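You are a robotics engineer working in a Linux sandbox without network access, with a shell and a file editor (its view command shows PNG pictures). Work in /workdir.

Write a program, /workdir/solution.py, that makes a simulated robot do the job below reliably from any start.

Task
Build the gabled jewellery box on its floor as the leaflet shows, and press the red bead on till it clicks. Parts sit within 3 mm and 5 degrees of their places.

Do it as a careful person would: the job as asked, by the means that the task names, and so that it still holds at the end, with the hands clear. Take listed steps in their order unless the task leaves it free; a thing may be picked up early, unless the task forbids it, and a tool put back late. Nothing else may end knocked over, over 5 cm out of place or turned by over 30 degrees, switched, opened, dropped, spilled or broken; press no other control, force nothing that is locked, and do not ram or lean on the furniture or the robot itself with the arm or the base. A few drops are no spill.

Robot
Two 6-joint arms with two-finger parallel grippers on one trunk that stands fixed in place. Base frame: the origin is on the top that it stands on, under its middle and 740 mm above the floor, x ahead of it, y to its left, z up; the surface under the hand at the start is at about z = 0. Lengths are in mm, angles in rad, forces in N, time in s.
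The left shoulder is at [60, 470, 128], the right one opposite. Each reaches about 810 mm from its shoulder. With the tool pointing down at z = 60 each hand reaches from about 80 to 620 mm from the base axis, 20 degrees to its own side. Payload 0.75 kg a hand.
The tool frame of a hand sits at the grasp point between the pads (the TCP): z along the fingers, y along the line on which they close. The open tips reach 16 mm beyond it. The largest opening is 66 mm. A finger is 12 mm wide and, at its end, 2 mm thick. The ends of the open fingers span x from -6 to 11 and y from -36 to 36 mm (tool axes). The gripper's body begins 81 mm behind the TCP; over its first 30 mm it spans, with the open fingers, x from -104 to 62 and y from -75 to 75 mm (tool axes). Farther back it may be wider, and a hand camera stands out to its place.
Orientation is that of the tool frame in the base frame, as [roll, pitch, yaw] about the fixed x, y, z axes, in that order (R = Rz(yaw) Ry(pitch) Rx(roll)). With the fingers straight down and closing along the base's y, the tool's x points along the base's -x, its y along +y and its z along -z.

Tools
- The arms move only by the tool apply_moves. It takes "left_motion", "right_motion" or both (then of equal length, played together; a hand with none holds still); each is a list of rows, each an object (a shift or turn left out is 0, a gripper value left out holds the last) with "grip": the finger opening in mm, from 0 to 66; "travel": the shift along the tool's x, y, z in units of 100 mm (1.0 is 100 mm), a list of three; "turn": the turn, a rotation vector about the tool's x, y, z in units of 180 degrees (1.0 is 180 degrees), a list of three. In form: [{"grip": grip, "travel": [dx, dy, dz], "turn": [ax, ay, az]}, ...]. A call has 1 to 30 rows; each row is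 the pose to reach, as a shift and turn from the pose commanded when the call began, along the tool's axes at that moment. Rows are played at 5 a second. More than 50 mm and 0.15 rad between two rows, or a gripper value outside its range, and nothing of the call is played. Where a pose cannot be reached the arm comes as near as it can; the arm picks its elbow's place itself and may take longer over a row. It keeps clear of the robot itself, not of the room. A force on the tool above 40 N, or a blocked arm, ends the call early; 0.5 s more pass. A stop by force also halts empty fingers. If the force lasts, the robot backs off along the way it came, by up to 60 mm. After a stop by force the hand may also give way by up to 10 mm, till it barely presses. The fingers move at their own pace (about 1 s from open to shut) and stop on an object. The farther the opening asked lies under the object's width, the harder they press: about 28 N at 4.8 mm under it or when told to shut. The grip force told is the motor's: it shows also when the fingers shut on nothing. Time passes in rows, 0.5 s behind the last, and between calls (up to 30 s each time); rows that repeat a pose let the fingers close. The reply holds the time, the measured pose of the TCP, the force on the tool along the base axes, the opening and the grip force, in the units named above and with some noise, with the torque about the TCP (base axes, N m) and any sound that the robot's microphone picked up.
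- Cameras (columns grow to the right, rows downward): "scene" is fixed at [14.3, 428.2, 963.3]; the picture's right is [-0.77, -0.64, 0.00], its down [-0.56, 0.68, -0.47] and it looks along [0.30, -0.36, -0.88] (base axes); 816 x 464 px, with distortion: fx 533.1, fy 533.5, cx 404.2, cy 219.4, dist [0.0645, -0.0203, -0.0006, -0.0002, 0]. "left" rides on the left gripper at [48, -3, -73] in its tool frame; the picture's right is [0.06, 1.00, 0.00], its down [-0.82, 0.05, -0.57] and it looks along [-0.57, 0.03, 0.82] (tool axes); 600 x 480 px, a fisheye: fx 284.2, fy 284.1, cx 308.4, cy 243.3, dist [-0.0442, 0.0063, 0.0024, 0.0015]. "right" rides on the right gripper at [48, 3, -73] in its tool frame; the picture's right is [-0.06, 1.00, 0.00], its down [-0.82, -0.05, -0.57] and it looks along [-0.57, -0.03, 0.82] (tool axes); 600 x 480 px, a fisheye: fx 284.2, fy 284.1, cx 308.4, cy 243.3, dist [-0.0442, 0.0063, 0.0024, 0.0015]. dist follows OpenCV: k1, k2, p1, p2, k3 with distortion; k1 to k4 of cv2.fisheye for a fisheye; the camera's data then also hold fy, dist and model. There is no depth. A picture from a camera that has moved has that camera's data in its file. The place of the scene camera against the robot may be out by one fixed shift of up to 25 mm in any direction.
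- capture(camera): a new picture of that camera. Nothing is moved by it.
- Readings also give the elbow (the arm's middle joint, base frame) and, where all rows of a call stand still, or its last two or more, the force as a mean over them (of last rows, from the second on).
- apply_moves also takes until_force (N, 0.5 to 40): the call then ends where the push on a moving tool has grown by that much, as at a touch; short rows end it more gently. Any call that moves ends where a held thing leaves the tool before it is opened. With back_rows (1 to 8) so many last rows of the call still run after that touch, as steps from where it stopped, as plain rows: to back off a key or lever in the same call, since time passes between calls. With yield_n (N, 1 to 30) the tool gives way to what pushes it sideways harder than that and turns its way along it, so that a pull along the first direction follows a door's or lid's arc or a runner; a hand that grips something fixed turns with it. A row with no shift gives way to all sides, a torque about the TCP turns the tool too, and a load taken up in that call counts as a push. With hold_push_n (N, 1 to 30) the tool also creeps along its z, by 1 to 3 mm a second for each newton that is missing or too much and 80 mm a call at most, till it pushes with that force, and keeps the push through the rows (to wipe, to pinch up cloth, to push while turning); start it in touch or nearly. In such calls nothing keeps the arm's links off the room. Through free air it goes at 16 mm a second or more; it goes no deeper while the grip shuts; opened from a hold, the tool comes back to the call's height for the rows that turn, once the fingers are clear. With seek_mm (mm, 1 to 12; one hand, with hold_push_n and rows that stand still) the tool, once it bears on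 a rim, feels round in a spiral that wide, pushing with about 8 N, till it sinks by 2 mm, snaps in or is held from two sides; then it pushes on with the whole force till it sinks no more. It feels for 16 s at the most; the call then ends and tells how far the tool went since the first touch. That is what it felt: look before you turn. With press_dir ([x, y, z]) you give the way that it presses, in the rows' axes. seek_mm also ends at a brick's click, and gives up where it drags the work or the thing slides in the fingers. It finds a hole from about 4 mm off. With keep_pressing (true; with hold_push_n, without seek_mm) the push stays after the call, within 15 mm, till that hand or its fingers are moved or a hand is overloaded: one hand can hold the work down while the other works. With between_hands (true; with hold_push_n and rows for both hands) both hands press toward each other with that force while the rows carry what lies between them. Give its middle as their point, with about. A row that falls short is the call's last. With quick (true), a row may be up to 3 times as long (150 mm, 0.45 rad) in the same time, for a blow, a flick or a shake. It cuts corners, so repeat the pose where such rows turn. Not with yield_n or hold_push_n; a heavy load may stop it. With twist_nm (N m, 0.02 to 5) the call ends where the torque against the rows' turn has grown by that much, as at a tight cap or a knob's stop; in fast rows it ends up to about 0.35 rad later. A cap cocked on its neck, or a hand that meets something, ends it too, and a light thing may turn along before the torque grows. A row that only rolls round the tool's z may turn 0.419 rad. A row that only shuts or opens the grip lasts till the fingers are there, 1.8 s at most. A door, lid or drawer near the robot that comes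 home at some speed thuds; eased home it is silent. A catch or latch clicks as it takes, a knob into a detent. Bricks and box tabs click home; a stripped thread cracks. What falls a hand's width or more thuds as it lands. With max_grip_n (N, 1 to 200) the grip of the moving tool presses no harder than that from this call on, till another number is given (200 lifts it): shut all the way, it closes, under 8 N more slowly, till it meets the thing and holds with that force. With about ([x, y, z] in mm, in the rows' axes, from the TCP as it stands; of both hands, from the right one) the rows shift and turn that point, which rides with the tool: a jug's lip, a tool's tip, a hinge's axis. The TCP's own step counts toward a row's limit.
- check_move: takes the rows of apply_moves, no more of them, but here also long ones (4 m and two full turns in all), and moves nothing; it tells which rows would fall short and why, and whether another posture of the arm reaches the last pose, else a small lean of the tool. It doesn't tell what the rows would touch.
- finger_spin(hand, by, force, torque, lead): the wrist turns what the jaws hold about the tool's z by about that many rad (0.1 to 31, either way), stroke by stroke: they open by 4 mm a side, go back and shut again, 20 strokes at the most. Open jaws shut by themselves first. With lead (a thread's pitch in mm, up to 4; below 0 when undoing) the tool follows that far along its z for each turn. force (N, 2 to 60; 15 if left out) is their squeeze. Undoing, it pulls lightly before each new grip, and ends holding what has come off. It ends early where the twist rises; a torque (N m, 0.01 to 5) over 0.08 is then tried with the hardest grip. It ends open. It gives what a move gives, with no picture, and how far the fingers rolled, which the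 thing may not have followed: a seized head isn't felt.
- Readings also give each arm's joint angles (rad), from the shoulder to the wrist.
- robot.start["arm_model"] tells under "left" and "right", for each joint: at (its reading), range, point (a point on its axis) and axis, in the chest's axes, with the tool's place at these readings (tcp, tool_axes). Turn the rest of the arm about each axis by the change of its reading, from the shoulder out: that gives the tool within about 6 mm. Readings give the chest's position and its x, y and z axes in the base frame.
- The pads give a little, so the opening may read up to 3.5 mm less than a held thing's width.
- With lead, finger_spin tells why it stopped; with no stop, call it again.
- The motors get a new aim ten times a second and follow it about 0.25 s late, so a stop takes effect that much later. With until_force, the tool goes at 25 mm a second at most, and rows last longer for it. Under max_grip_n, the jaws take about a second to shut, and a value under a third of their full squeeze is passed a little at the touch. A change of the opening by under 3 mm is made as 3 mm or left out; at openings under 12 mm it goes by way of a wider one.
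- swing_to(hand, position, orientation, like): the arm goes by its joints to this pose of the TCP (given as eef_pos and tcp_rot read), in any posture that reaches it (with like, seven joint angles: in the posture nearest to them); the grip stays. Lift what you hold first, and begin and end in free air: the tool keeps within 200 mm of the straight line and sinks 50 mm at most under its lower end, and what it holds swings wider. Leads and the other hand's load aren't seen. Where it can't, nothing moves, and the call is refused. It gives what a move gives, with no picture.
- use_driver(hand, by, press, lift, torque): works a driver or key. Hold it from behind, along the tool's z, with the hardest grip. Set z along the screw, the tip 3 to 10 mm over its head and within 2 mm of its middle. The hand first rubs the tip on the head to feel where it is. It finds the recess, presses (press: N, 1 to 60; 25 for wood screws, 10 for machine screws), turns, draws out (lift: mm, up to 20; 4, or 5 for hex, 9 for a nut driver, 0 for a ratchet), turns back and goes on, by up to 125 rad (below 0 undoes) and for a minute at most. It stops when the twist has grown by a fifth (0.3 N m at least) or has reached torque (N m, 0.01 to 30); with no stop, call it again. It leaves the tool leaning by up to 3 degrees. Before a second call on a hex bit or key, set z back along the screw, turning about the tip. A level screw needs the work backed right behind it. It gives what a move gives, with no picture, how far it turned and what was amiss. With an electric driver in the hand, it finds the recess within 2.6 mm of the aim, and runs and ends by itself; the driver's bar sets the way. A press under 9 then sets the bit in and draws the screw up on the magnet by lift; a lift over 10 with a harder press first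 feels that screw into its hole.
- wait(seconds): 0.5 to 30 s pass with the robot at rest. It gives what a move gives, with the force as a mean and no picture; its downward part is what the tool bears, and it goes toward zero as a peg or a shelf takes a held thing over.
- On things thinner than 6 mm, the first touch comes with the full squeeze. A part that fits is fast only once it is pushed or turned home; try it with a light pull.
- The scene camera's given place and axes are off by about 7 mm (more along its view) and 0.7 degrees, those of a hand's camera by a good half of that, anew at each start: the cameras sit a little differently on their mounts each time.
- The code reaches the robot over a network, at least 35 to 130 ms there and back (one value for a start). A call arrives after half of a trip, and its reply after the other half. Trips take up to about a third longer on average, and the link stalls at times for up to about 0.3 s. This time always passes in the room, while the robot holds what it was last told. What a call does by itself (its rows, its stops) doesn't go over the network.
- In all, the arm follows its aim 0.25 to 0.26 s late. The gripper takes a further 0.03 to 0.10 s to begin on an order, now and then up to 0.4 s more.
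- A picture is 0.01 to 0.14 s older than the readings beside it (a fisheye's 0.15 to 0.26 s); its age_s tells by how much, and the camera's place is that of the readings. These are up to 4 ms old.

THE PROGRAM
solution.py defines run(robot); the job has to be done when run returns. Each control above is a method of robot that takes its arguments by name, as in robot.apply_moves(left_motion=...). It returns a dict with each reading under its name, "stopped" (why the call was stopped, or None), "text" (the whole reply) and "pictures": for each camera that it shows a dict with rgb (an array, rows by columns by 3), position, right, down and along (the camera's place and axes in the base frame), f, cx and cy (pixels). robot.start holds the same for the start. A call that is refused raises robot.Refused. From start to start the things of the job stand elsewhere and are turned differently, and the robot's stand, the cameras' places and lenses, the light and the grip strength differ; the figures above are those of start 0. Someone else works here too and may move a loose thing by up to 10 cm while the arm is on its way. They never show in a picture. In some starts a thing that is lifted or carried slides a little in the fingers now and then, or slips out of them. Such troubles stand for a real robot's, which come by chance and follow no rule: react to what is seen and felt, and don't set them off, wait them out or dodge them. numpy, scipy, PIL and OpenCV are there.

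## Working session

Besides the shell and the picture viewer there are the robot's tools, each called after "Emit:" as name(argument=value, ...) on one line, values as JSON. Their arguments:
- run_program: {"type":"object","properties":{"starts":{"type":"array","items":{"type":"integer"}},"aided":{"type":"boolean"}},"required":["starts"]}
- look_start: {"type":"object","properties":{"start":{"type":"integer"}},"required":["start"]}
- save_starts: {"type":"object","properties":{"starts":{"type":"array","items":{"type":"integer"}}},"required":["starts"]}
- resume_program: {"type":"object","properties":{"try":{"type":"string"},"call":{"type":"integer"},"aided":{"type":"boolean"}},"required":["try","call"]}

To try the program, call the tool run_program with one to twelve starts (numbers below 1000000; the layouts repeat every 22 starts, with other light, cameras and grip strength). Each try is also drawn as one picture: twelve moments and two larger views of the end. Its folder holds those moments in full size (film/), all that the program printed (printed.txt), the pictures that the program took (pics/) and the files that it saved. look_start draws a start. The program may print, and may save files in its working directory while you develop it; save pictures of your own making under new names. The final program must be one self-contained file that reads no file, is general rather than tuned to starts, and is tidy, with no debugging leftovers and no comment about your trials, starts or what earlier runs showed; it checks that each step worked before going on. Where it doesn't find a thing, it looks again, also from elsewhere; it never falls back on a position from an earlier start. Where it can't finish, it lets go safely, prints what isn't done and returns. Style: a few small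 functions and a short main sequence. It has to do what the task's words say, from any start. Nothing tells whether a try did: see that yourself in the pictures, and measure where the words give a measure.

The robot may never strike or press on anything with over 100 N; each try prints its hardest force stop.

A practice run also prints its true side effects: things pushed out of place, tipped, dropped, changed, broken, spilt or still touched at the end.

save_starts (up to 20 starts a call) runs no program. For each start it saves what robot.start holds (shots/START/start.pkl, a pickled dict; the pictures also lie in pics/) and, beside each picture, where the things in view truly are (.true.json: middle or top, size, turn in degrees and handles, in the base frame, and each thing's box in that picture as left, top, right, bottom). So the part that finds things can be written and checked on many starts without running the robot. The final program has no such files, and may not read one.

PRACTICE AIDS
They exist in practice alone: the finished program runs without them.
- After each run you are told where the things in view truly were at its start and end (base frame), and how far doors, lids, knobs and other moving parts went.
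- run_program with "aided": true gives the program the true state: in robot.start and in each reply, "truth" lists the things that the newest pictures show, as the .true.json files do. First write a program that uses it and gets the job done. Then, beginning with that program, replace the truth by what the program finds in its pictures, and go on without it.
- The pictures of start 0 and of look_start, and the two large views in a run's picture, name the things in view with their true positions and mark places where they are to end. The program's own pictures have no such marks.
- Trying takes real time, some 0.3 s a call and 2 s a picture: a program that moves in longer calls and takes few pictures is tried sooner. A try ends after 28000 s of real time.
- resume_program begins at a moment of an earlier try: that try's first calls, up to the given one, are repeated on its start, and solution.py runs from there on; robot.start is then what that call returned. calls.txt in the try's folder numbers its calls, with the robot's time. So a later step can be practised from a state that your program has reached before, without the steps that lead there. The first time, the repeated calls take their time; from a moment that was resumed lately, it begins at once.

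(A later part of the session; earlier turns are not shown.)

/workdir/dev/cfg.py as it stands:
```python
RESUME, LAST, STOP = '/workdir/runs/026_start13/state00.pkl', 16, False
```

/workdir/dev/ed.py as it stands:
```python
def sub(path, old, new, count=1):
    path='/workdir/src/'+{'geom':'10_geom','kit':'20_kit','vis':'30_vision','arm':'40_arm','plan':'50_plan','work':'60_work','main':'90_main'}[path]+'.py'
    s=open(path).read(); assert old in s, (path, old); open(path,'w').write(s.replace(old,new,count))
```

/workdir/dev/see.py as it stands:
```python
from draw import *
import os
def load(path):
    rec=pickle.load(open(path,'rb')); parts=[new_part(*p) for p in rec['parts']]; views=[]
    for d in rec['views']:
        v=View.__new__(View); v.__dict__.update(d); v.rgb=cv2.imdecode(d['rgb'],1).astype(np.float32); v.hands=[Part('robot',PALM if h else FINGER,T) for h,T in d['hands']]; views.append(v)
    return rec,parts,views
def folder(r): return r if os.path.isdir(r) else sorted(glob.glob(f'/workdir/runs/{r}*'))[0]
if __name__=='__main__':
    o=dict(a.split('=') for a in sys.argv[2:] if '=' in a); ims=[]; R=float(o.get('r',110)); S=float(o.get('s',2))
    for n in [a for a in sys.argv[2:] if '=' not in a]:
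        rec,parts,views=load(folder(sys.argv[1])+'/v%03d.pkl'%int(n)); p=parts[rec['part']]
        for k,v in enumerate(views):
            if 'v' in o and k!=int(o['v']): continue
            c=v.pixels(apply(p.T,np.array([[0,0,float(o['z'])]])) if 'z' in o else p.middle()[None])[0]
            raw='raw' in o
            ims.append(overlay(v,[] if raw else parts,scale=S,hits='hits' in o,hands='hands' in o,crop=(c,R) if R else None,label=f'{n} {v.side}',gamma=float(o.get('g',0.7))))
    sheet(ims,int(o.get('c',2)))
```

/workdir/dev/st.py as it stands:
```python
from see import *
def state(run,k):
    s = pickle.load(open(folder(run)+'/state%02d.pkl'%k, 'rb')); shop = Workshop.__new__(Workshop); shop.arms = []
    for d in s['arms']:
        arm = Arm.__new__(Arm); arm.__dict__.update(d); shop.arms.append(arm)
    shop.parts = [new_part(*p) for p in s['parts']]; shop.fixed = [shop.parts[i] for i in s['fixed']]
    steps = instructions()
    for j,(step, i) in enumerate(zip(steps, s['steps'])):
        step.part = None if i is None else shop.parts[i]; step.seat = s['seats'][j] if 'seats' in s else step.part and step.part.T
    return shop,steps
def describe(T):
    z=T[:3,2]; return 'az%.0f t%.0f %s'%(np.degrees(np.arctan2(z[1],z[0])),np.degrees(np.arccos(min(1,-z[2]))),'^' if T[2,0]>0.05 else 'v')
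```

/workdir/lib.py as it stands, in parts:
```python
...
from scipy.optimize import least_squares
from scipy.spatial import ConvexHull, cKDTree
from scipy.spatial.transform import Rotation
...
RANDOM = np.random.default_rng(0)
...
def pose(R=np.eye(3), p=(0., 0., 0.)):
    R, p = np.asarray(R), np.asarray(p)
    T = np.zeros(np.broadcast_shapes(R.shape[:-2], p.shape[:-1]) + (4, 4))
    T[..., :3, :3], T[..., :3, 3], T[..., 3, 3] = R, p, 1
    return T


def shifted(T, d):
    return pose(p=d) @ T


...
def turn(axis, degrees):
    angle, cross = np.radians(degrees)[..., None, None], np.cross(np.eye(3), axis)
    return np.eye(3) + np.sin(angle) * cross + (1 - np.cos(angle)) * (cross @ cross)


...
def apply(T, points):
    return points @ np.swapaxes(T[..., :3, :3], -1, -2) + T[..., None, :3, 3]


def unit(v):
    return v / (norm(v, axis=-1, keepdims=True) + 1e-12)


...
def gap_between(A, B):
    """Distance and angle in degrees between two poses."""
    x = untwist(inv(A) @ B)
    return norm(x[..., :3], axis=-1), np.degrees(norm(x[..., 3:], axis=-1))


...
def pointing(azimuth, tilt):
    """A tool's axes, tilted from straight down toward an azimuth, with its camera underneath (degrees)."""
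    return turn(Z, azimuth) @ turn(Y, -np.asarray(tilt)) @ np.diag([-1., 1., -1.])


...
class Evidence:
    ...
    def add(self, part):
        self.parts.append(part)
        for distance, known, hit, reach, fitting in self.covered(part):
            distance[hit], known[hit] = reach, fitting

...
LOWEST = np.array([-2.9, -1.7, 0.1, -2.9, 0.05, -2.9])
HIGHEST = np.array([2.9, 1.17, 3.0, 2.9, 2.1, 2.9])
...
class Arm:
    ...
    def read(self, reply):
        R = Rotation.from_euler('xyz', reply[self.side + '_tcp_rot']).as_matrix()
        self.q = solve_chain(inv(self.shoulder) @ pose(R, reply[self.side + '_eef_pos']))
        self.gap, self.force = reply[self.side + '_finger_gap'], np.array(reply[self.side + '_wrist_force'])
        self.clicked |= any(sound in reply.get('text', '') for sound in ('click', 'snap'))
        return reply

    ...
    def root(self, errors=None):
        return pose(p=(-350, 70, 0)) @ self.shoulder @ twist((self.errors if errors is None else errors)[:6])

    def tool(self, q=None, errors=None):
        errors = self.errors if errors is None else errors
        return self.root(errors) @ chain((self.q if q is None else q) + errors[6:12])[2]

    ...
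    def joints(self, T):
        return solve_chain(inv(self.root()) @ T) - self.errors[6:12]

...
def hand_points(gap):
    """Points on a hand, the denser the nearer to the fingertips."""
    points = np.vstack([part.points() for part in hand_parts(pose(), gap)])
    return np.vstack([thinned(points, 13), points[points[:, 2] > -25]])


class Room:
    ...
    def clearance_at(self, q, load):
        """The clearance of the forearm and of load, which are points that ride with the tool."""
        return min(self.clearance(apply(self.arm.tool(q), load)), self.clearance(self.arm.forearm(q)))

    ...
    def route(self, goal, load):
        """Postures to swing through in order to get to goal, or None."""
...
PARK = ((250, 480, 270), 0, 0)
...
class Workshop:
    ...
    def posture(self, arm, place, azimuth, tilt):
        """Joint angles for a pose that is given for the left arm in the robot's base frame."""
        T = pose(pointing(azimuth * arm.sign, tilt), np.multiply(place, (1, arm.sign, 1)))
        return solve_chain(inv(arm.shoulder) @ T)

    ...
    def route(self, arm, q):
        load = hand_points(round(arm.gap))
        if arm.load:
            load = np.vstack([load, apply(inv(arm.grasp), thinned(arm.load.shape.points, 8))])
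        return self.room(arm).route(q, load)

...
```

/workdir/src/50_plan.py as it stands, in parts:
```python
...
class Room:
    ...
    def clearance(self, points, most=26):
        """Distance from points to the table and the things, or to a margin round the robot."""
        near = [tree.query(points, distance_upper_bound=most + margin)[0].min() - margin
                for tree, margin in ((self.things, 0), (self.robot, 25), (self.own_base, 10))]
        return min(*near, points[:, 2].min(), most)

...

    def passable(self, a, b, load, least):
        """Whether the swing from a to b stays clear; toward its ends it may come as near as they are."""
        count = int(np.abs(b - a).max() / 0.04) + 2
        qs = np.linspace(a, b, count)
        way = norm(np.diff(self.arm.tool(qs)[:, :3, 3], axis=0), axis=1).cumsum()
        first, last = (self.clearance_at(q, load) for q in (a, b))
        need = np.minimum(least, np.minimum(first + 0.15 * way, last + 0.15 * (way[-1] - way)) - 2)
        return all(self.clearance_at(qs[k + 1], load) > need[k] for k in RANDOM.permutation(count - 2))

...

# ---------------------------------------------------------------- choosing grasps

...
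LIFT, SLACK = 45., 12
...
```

```bash
cd /workdir/dev && cat > t14.py <<'EOF'
from st import *
shop,steps=state('026_start13',0); shop.unsure=[]; shop.in_hand=None
rec,parts,views=load(folder('034')+'/v004.pkl'); part=shop.parts[7]; part.T=parts[-1].T
arm=shop.arms[1]; arm.gap=0; arm.q=views[-1].q; shop.arms[0].q=shop.posture(shop.arms[0],*PARK)
def down(y, tilt=0, lean=0): return np.c_[np.cross(y, -Z), y, -Z] @ turn(X, tilt) @ turn(Y, lean)
T=pose(down(X, -25) @ turn(Z, 180), (-104.6-45.5, 1.8, 55)) @ pose(p=(-2, 2.5, -16))
q=arm.joints(T); print(arm.q,q); r=shop.route(arm,q); print(r)
room=shop.room(arm); load=hand_points(0)
for a,b in zip([arm.q]+r,r):
    print([round(room.clearance_at(x,load)) for x in np.linspace(a,b,20)]); print([round(apply(arm.tool(x),load)[:,2].min()) for x in np.linspace(a,b,20)])
EOF
python3 t14.py; sed -n 120,126p ../runs/033_start13/calls.txt
```

```text
[ 1.39  0.75  1.01 -0.32  1.81  2.4 ] [ 1.48  0.29  1.8  -0.44  1.05  0.14]
[array([ 1.39,  0.5 ,  1.01, -0.32,  1.81,  2.4 ]), array([ 0.51, -0.07,  0.91, -0.67,  1.21,  1.14]), array([ 1.48,  0.04,  1.8 , -0.44,  1.05,  0.14]), array([ 1.48,  0.29,  1.8 , -0.44,  1.05,  0.14])]
[26, 26, 26, 26, 26, 26, 26, 26, 26, 26, 26, 26, 26, 26, 26, 26, 26, 26, 26, 26]
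[64, 70, 76, 82, 88, 94, 100, 106, 112, 118, 124, 130, 136, 142, 148, 154, 160, 166, 171, 177]
[26, 26, 26, 26, 26, 26, 26, 26, 26, 26, 26, 26, 26, 26, 26, 26, 26, 26, 26, 26]
[177, 193, 209, 226, 244, 262, 280, 300, 320, 340, 361, 382, 403, 425, 447, 469, 485, 502, 518, 535]
[26, 26, 26, 26, 26, 26, 26, 26, 26, 26, 26, 26, 26, 26, 26, 26, 26, 26, 26, 15]
[535, 521, 506, 489, 471, 452, 431, 409, 387, 364, 342, 320, 298, 276, 255, 234, 213, 193, 173, 154]
[15, 13, 13, 13, 12, 12, 11, 11, 11, 10, 8, 7, 6, 5, 5, 4, 3, 3, 2, 0]
[154, 149, 144, 138, 133, 127, 122, 117, 111, 106, 101, 95, 90, 85, 79, 74, 69, 63, 58, 53]
120 192.7 s apply_moves
121 194.6 s swing_to
122 196.7 s swing_to
123 198.5 s swing_to
124 199.5 s swing_to
125 202.6 s swing_to
126 203.8 s apply_moves
```

View /workdir/runs/034_start13/film/11_195s.png

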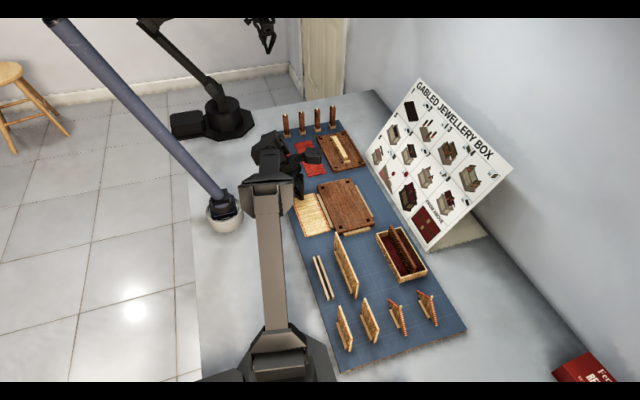

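```bash
cd /workdir && cat > solution.py <<'EOF'
def run(robot):
    for k in ('right_joint angles', 'right_eef_pos', 'right_tcp_rot', 'right_wrist_force', 'stopped'):
        print(k, robot.start.get(k))
EOF
```

```text
(no output)
```

Emit:
resume_program(try="034_start13", call=123)

```text
start 13: the program ran to its end; ended at 194 s after 0 calls; force stops 0; side effects: none; picture: runs/035_start13/film.png
truly, at the start (base frame, mm): grooved post middle [434.0, 312.0, 60.0], turned -90.0 degrees; grooved post middle [376.0, 312.0, 60.0], turned -90.0 degrees; grooved post middle [318.0, 312.0, 60.0], turned -90.0 degrees; grooved post middle [260.0, 312.0, 60.0], turned -90.0 degrees; long wall middle [264.0, -275.0, 50.0], turned -90.0 degrees; short wall middle [264.0, -422.0, 50.0], turned -90.0 degrees; long wall middle [206.0, -275.0, 50.0], turned -90.0 degrees; short wall middle [206.0, -422.0, 50.0], turned -90.0 degrees; ring insert middle [416.0, -275.0, 38.0], turned -90.0 degrees; eaves frame middle [412.0, 170.0, 24.0], turned -90.0 degrees; pointed gable middle [334.0, -422.0, 45.0], turned -90.0 degrees; pointed gable middle [409.0, -422.0, 45.0], turned -90.0 degrees; roof panel middle [303.0, 170.0, 25.0], turned -90.0 degrees; roof panel middle [215.0, 170.0, 25.0], turned -90.0 degrees; ridge beam middle [140.0, -35.0, 11.0], turned 76.0 degrees; ridge bead middle [112.0, 123.0, 8.0], turned -144.0 degrees
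truly, at the end (base frame, mm): grooved post middle [434.0, 312.0, 60.0], turned -90.0 degrees; grooved post middle [376.0, 312.0, 60.0], turned -90.0 degrees; grooved post middle [318.0, 312.0, 60.0], turned -90.0 degrees; grooved post middle [260.0, 312.0, 60.0], turned -90.0 degrees; long wall middle [264.0, -275.0, 50.0], turned -90.0 degrees; short wall middle [264.0, -422.0, 50.0], turned -90.0 degrees; long wall middle [151.0, -92.0, 14.0], turned -74.0 degrees; short wall middle [206.0, -422.0, 50.0], turned -90.0 degrees; ring insert middle [416.0, -275.0, 38.0], turned -90.0 degrees; eaves frame middle [412.0, 170.0, 24.0], turned -90.0 degrees; pointed gable middle [334.0, -422.0, 45.0], turned -90.0 degrees; pointed gable middle [409.0, -422.0, 45.0], turned -90.0 degrees; roof panel middle [303.0, 170.0, 25.0], turned -90.0 degrees; roof panel middle [215.0, 170.0, 25.0], turned -90.0 degrees; ridge beam middle [94.0, -37.0, 11.0], turned 77.0 degrees; ridge bead middle [112.0, 123.0, 8.0], turned -144.0 degrees
right_joint angles [1.395, 0.504, 0.0, 1.005, -0.319, 1.817, 2.407]
right_eef_pos [200.3, -28.6, 193.8]
right_tcp_rot [3.016, 0.345, 2.058]
right_wrist_force [0.6, 0.3, -2.8]
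stopped None
```

Emit:
resume_program(try="034_start13", call=124)

```text
start 13: the program ran to its end; ended at 196 s after 0 calls; force stops 1, the hardest at 89 N; side effects: none; picture: runs/036_start13/film.png
truly, at the start (base frame, mm): grooved post middle [434.0, 312.0, 60.0], turned -90.0 degrees; grooved post middle [376.0, 312.0, 60.0], turned -90.0 degrees; grooved post middle [318.0, 312.0, 60.0], turned -90.0 degrees; grooved post middle [260.0, 312.0, 60.0], turned -90.0 degrees; long wall middle [264.0, -275.0, 50.0], turned -90.0 degrees; short wall middle [264.0, -422.0, 50.0], turned -90.0 degrees; long wall middle [206.0, -275.0, 50.0], turned -90.0 degrees; short wall middle [206.0, -422.0, 50.0], turned -90.0 degrees; ring insert middle [416.0, -275.0, 38.0], turned -90.0 degrees; eaves frame middle [412.0, 170.0, 24.0], turned -90.0 degrees; pointed gable middle [334.0, -422.0, 45.0], turned -90.0 degrees; pointed gable middle [409.0, -422.0, 45.0], turned -90.0 degrees; roof panel middle [303.0, 170.0, 25.0], turned -90.0 degrees; roof panel middle [215.0, 170.0, 25.0], turned -90.0 degrees; ridge beam middle [140.0, -35.0, 11.0], turned 76.0 degrees; ridge bead middle [112.0, 123.0, 8.0], turned -144.0 degrees
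truly, at the end (base frame, mm): grooved post middle [434.0, 312.0, 60.0], turned -90.0 degrees; grooved post middle [376.0, 312.0, 60.0], turned -90.0 degrees; grooved post middle [318.0, 312.0, 60.0], turned -90.0 degrees; grooved post middle [260.0, 312.0, 60.0], turned -90.0 degrees; long wall middle [264.0, -275.0, 50.0], turned -90.0 degrees; short wall middle [264.0, -422.0, 50.0], turned -90.0 degrees; long wall middle [151.0, -92.0, 14.0], turned -74.0 degrees; short wall middle [206.0, -422.0, 50.0], turned -90.0 degrees; ring insert middle [416.0, -275.0, 38.0], turned -90.0 degrees; eaves frame middle [412.0, 170.0, 24.0], turned -90.0 degrees; pointed gable middle [334.0, -422.0, 45.0], turned -90.0 degrees; pointed gable middle [409.0, -422.0, 45.0], turned -90.0 degrees; roof panel middle [303.0, 170.0, 25.0], turned -90.0 degrees; roof panel middle [215.0, 170.0, 25.0], turned -90.0 degrees; ridge beam middle [94.0, -37.0, 11.0], turned 77.0 degrees; ridge bead middle [112.0, 123.0, 8.0], turned -144.0 degrees
right_joint angles [1.361, 0.709, 0.0, 1.208, -0.29, 1.442, 1.749]
right_eef_pos [216.1, -9.9, 28.2]
right_tcp_rot [-2.964, 0.309, 2.85]
right_wrist_force [-0.7, -3.6, 0.6]
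stopped stopped (right hand): the force on the tool passed its limit at 89 N (the readings are from after the stop); the commanded pose is now the measured one
```

```bash
cd /workdir && cd dev && python3 - <<'EOF'
from ed import sub
s=open('/workdir/src/50_plan.py').read()
a=s.index("    def passable(self, a, b, load, least):"); b=s.index("# ---------------------------------------------------------------- choosing grasps")
s=s[:a]+'''    def passable(self, a, b, load, needed):
        """Whether the swing from a to b keeps the needed clearance."""
        way = travel_between(*self.arm.tool(np.array([np.linspace(a, b, 9)[:-1], np.linspace(a, b, 9)[1:]]))).sum()
        qs = np.linspace(a, b, int(way / 14) + 3)[1:]
        return all(self.clearance_at(q, load) > needed(q) for q in RANDOM.permutation(qs))

    def retreats(self, q):
        """Postures farther from the work than q."""
        T = self.arm.tool(q)
        axes = [Z, unit((self.arm.root() - T)[:3, 3] * [1, 1, 0])]
        ways = np.array([(40, 0), (50, 50), (100, 0), (110, 90), (200, 40), (220, 170)]) @ axes
        return np.vstack([self.arm.joints(shifted(T, ways)), q - np.outer((0.12, 0.3, 0.6), np.eye(6)[1])])

    def route(self, goal, load):
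        """Postures to swing through in order to get to goal, or None."""
        ends = np.array([self.arm.q, goal])
        tools, clear = self.arm.tool(ends), np.array([self.clearance_at(q, load) for q in ends])
        detours = ends.mean(0) + RANDOM.standard_normal((8, 6)) * 0.4 - 0.5 * np.eye(6)[1]
        stops = np.vstack([self.retreats(ends[0]), self.retreats(ends[1]), detours])
        stops = np.vstack([ends, stops[((LOWEST < stops) & (stops < HIGHEST)).all(1)]])
        for least, growth in ((25, 0.15), (12, 0.15), (8, 0.04)):
            def needed(q):
                return min(least, *(clear + growth * travel_between(tools, self.arm.tool(q)))) - 2
            route = clear[1] > 0 and shortest_way(stops, lambda a, b: self.passable(a, b, load, needed))
            if route:
                return route
        return None


def travel_between(A, B):
    """About how far the farthest point of a hand goes between two tool poses."""
    distance, degrees = gap_between(A, B)
    return distance + 2 * degrees


def shortest_way(stops, passable):
    """The shortest chain of passable steps from the first of the stops to the second, or None."""
    costs, proven = np.abs(stops - stops[:, None]).max(2) + 0.5, set()
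    while True:
        before, way = dijkstra(costs, indices=0, return_predecessors=True)[1], [1]
        while way[0] > 0:
            way.insert(0, before[way[0]])
        if way[0] < 0:
            return None
        for step in itertools.pairwise(way):
            if step not in proven and not passable(*stops[list(step)]):
                costs[step] = 0
                break
            proven.add(step)
        else:
            return list(stops[way[1:]])


'''+s[b:]
open('/workdir/src/50_plan.py','w').write(s)
sub('geom',"from scipy.spatial import ConvexHull","from scipy.sparse.csgraph import dijkstra\nfrom scipy.spatial import ConvexHull")
EOF
cd .. && ./build.sh dev/cfg.py dev/hook.py dev/x_flat.py && cd dev && cat > t10.py <<'EOF'
from st import *
def show(shop,arm,q):
    t=time.time(); r=shop.route(arm,q); print(len(r) if r else None,'%.1fs'%(time.time()-t))
    room=shop.room(arm); load=hand_points(round(arm.gap))
    for a,b in zip([arm.q]+(r or []),r or []): print('  ',b,[round(room.clearance_at(x,load)) for x in np.linspace(a,b,14)])
shop,steps=state('030_start3',11); shop.unsure=[]; shop.in_hand=None
plan=shop.plan(steps[11]); arm=plan.arm; arm.gap=17
shop.arms[0].q=shop.posture(shop.arms[0],*PARK)
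show(shop,arm,arm.joints(shifted(plan.part.T@plan.grasp,LIFT*Z)))
shop,steps=state('030_start3',14); shop.unsure=[]; shop.in_hand=None
rec,parts,views=load(folder('030_start3')+'/v155.pkl')
beam=[p for p in shop.parts if p.kind=='beam'][0]; beam.T=parts[-1].T
plan=shop.plan(steps[14]); arm=plan.arm; arm.gap=29; arm.q=views[-1].q
shop.arms[0].q=shop.posture(shop.arms[0],*PARK)
show(shop,arm,arm.joints(shifted(plan.part.T@plan.grasp,LIFT*Z)))
show(shop,arm,shop.posture(arm,*PARK))
show(shop,arm,arm.joints(pose(pointing(0,30),(0,0,60))))
EOF
python3 t10.py; python3 t14.py; python3 --version
```

```text
3 1.1s
   [ 1.43  0.45  1.41 -1.27  1.3   1.84] [3, 3, 4, 4, 4, 4, 5, 7, 10, 13, 15, 14, 14, 15]
   [ 0.85 -0.28  1.96 -0.64  0.98  0.44] [15, 26, 26, 26, 26, 26, 26, 26, 26, 26, 26, 26, 26, 26]
   [ 0.18  0.05  1.94 -0.07  1.12 -1.35] [26, 26, 26, 26, 26, 26, 26, 26, 26, 26, 26, 26, 18, 11]
2 1.0s
   [ 1.07  0.47  1.24  0.38  0.99 -0.33] [26, 15, 11, 16, 25, 26, 26, 26, 26, 24, 21, 17, 12, 14]
   [ 1.42  0.4   1.53 -0.21  1.16  1.74] [14, 19, 13, 15, 17, 24, 26, 26, 26, 26, 26, 25, 17, 10]
2 0.2s
   [ 0.66 -0.35  1.39  0.24  1.82 -0.95] [26, 26, 26, 26, 26, 26, 26, 26, 26, 26, 26, 26, 26, 26]
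   [-0.05 -0.55  1.93  0.    1.75 -0.05] [26, 26, 26, 26, 26, 26, 26, 26, 26, 26, 26, 26, 26, 26]
None 9.8s
[ 1.39  0.75  1.01 -0.32  1.81  2.4 ] [ 1.48  0.29  1.8  -0.44  1.05  0.14]
[array([ 1.03, -0.06,  1.34, -0.16,  1.52,  1.41]), array([ 1.48,  0.29,  1.8 , -0.44,  1.05,  0.14])]
[26, 26, 26, 26, 26, 26, 26, 26, 26, 26, 26, 26, 26, 26, 26, 26, 26, 26, 26, 26]
[64, 78, 92, 106, 120, 134, 147, 161, 175, 188, 202, 215, 228, 241, 253, 266, 278, 290, 302, 313]
[26, 26, 26, 26, 26, 26, 26, 26, 26, 26, 26, 26, 26, 26, 26, 26, 25, 16, 8, 0]
[313, 300, 286, 272, 258, 244, 231, 216, 202, 188, 174, 160, 146, 133, 119, 105, 92, 79, 66, 53]
Python 3.13.15
```

```bash
cd /workdir && wc -l src/*.py dev/*.py && cat build.sh && cat dev/cfg.py
```

```text
   195 src/10_geom.py
   191 src/20_kit.py
   343 src/30_vision.py
   232 src/40_arm.py
   200 src/50_plan.py
   364 src/60_work.py
     8 dev/a_ins.py
     1 dev/cfg.py
    30 dev/draw.py
     3 dev/ed.py
    11 dev/ends.py
   109 dev/hook.py
     5 dev/mkviews.py
    45 dev/mock.py
    17 dev/rect.py
    19 dev/refit.py
    18 dev/see.py
    12 dev/st.py
    17 dev/t10.py
    13 dev/t11.py
     9 dev/t12.py
     4 dev/t13.py
    10 dev/t14.py
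     4 dev/t2.py
    17 dev/t3.py
    13 dev/t4.py
    13 dev/t5.py
    25 dev/t6.py
    19 dev/t7.py
    14 dev/t8.py
    14 dev/t9.py
    15 dev/t_board.py
    18 dev/t_cal.py
    45 dev/t_plan.py
    11 dev/x_bead.py
    18 dev/x_cal.py
    55 dev/x_flat.py
    24 dev/x_ins.py
    18 dev/x_press.py
    10 dev/x_swing.py
    11 dev/zoom.py
  2200 total
#!/bin/bash
cd /workdir
cat src/*.py > lib.py
cat lib.py "$@" > solution.py
python3 -c "import ast;ast.parse(open('solution.py').read())"
RESUME, LAST, STOP = '/workdir/runs/026_start13/state00.pkl', 16, False
```

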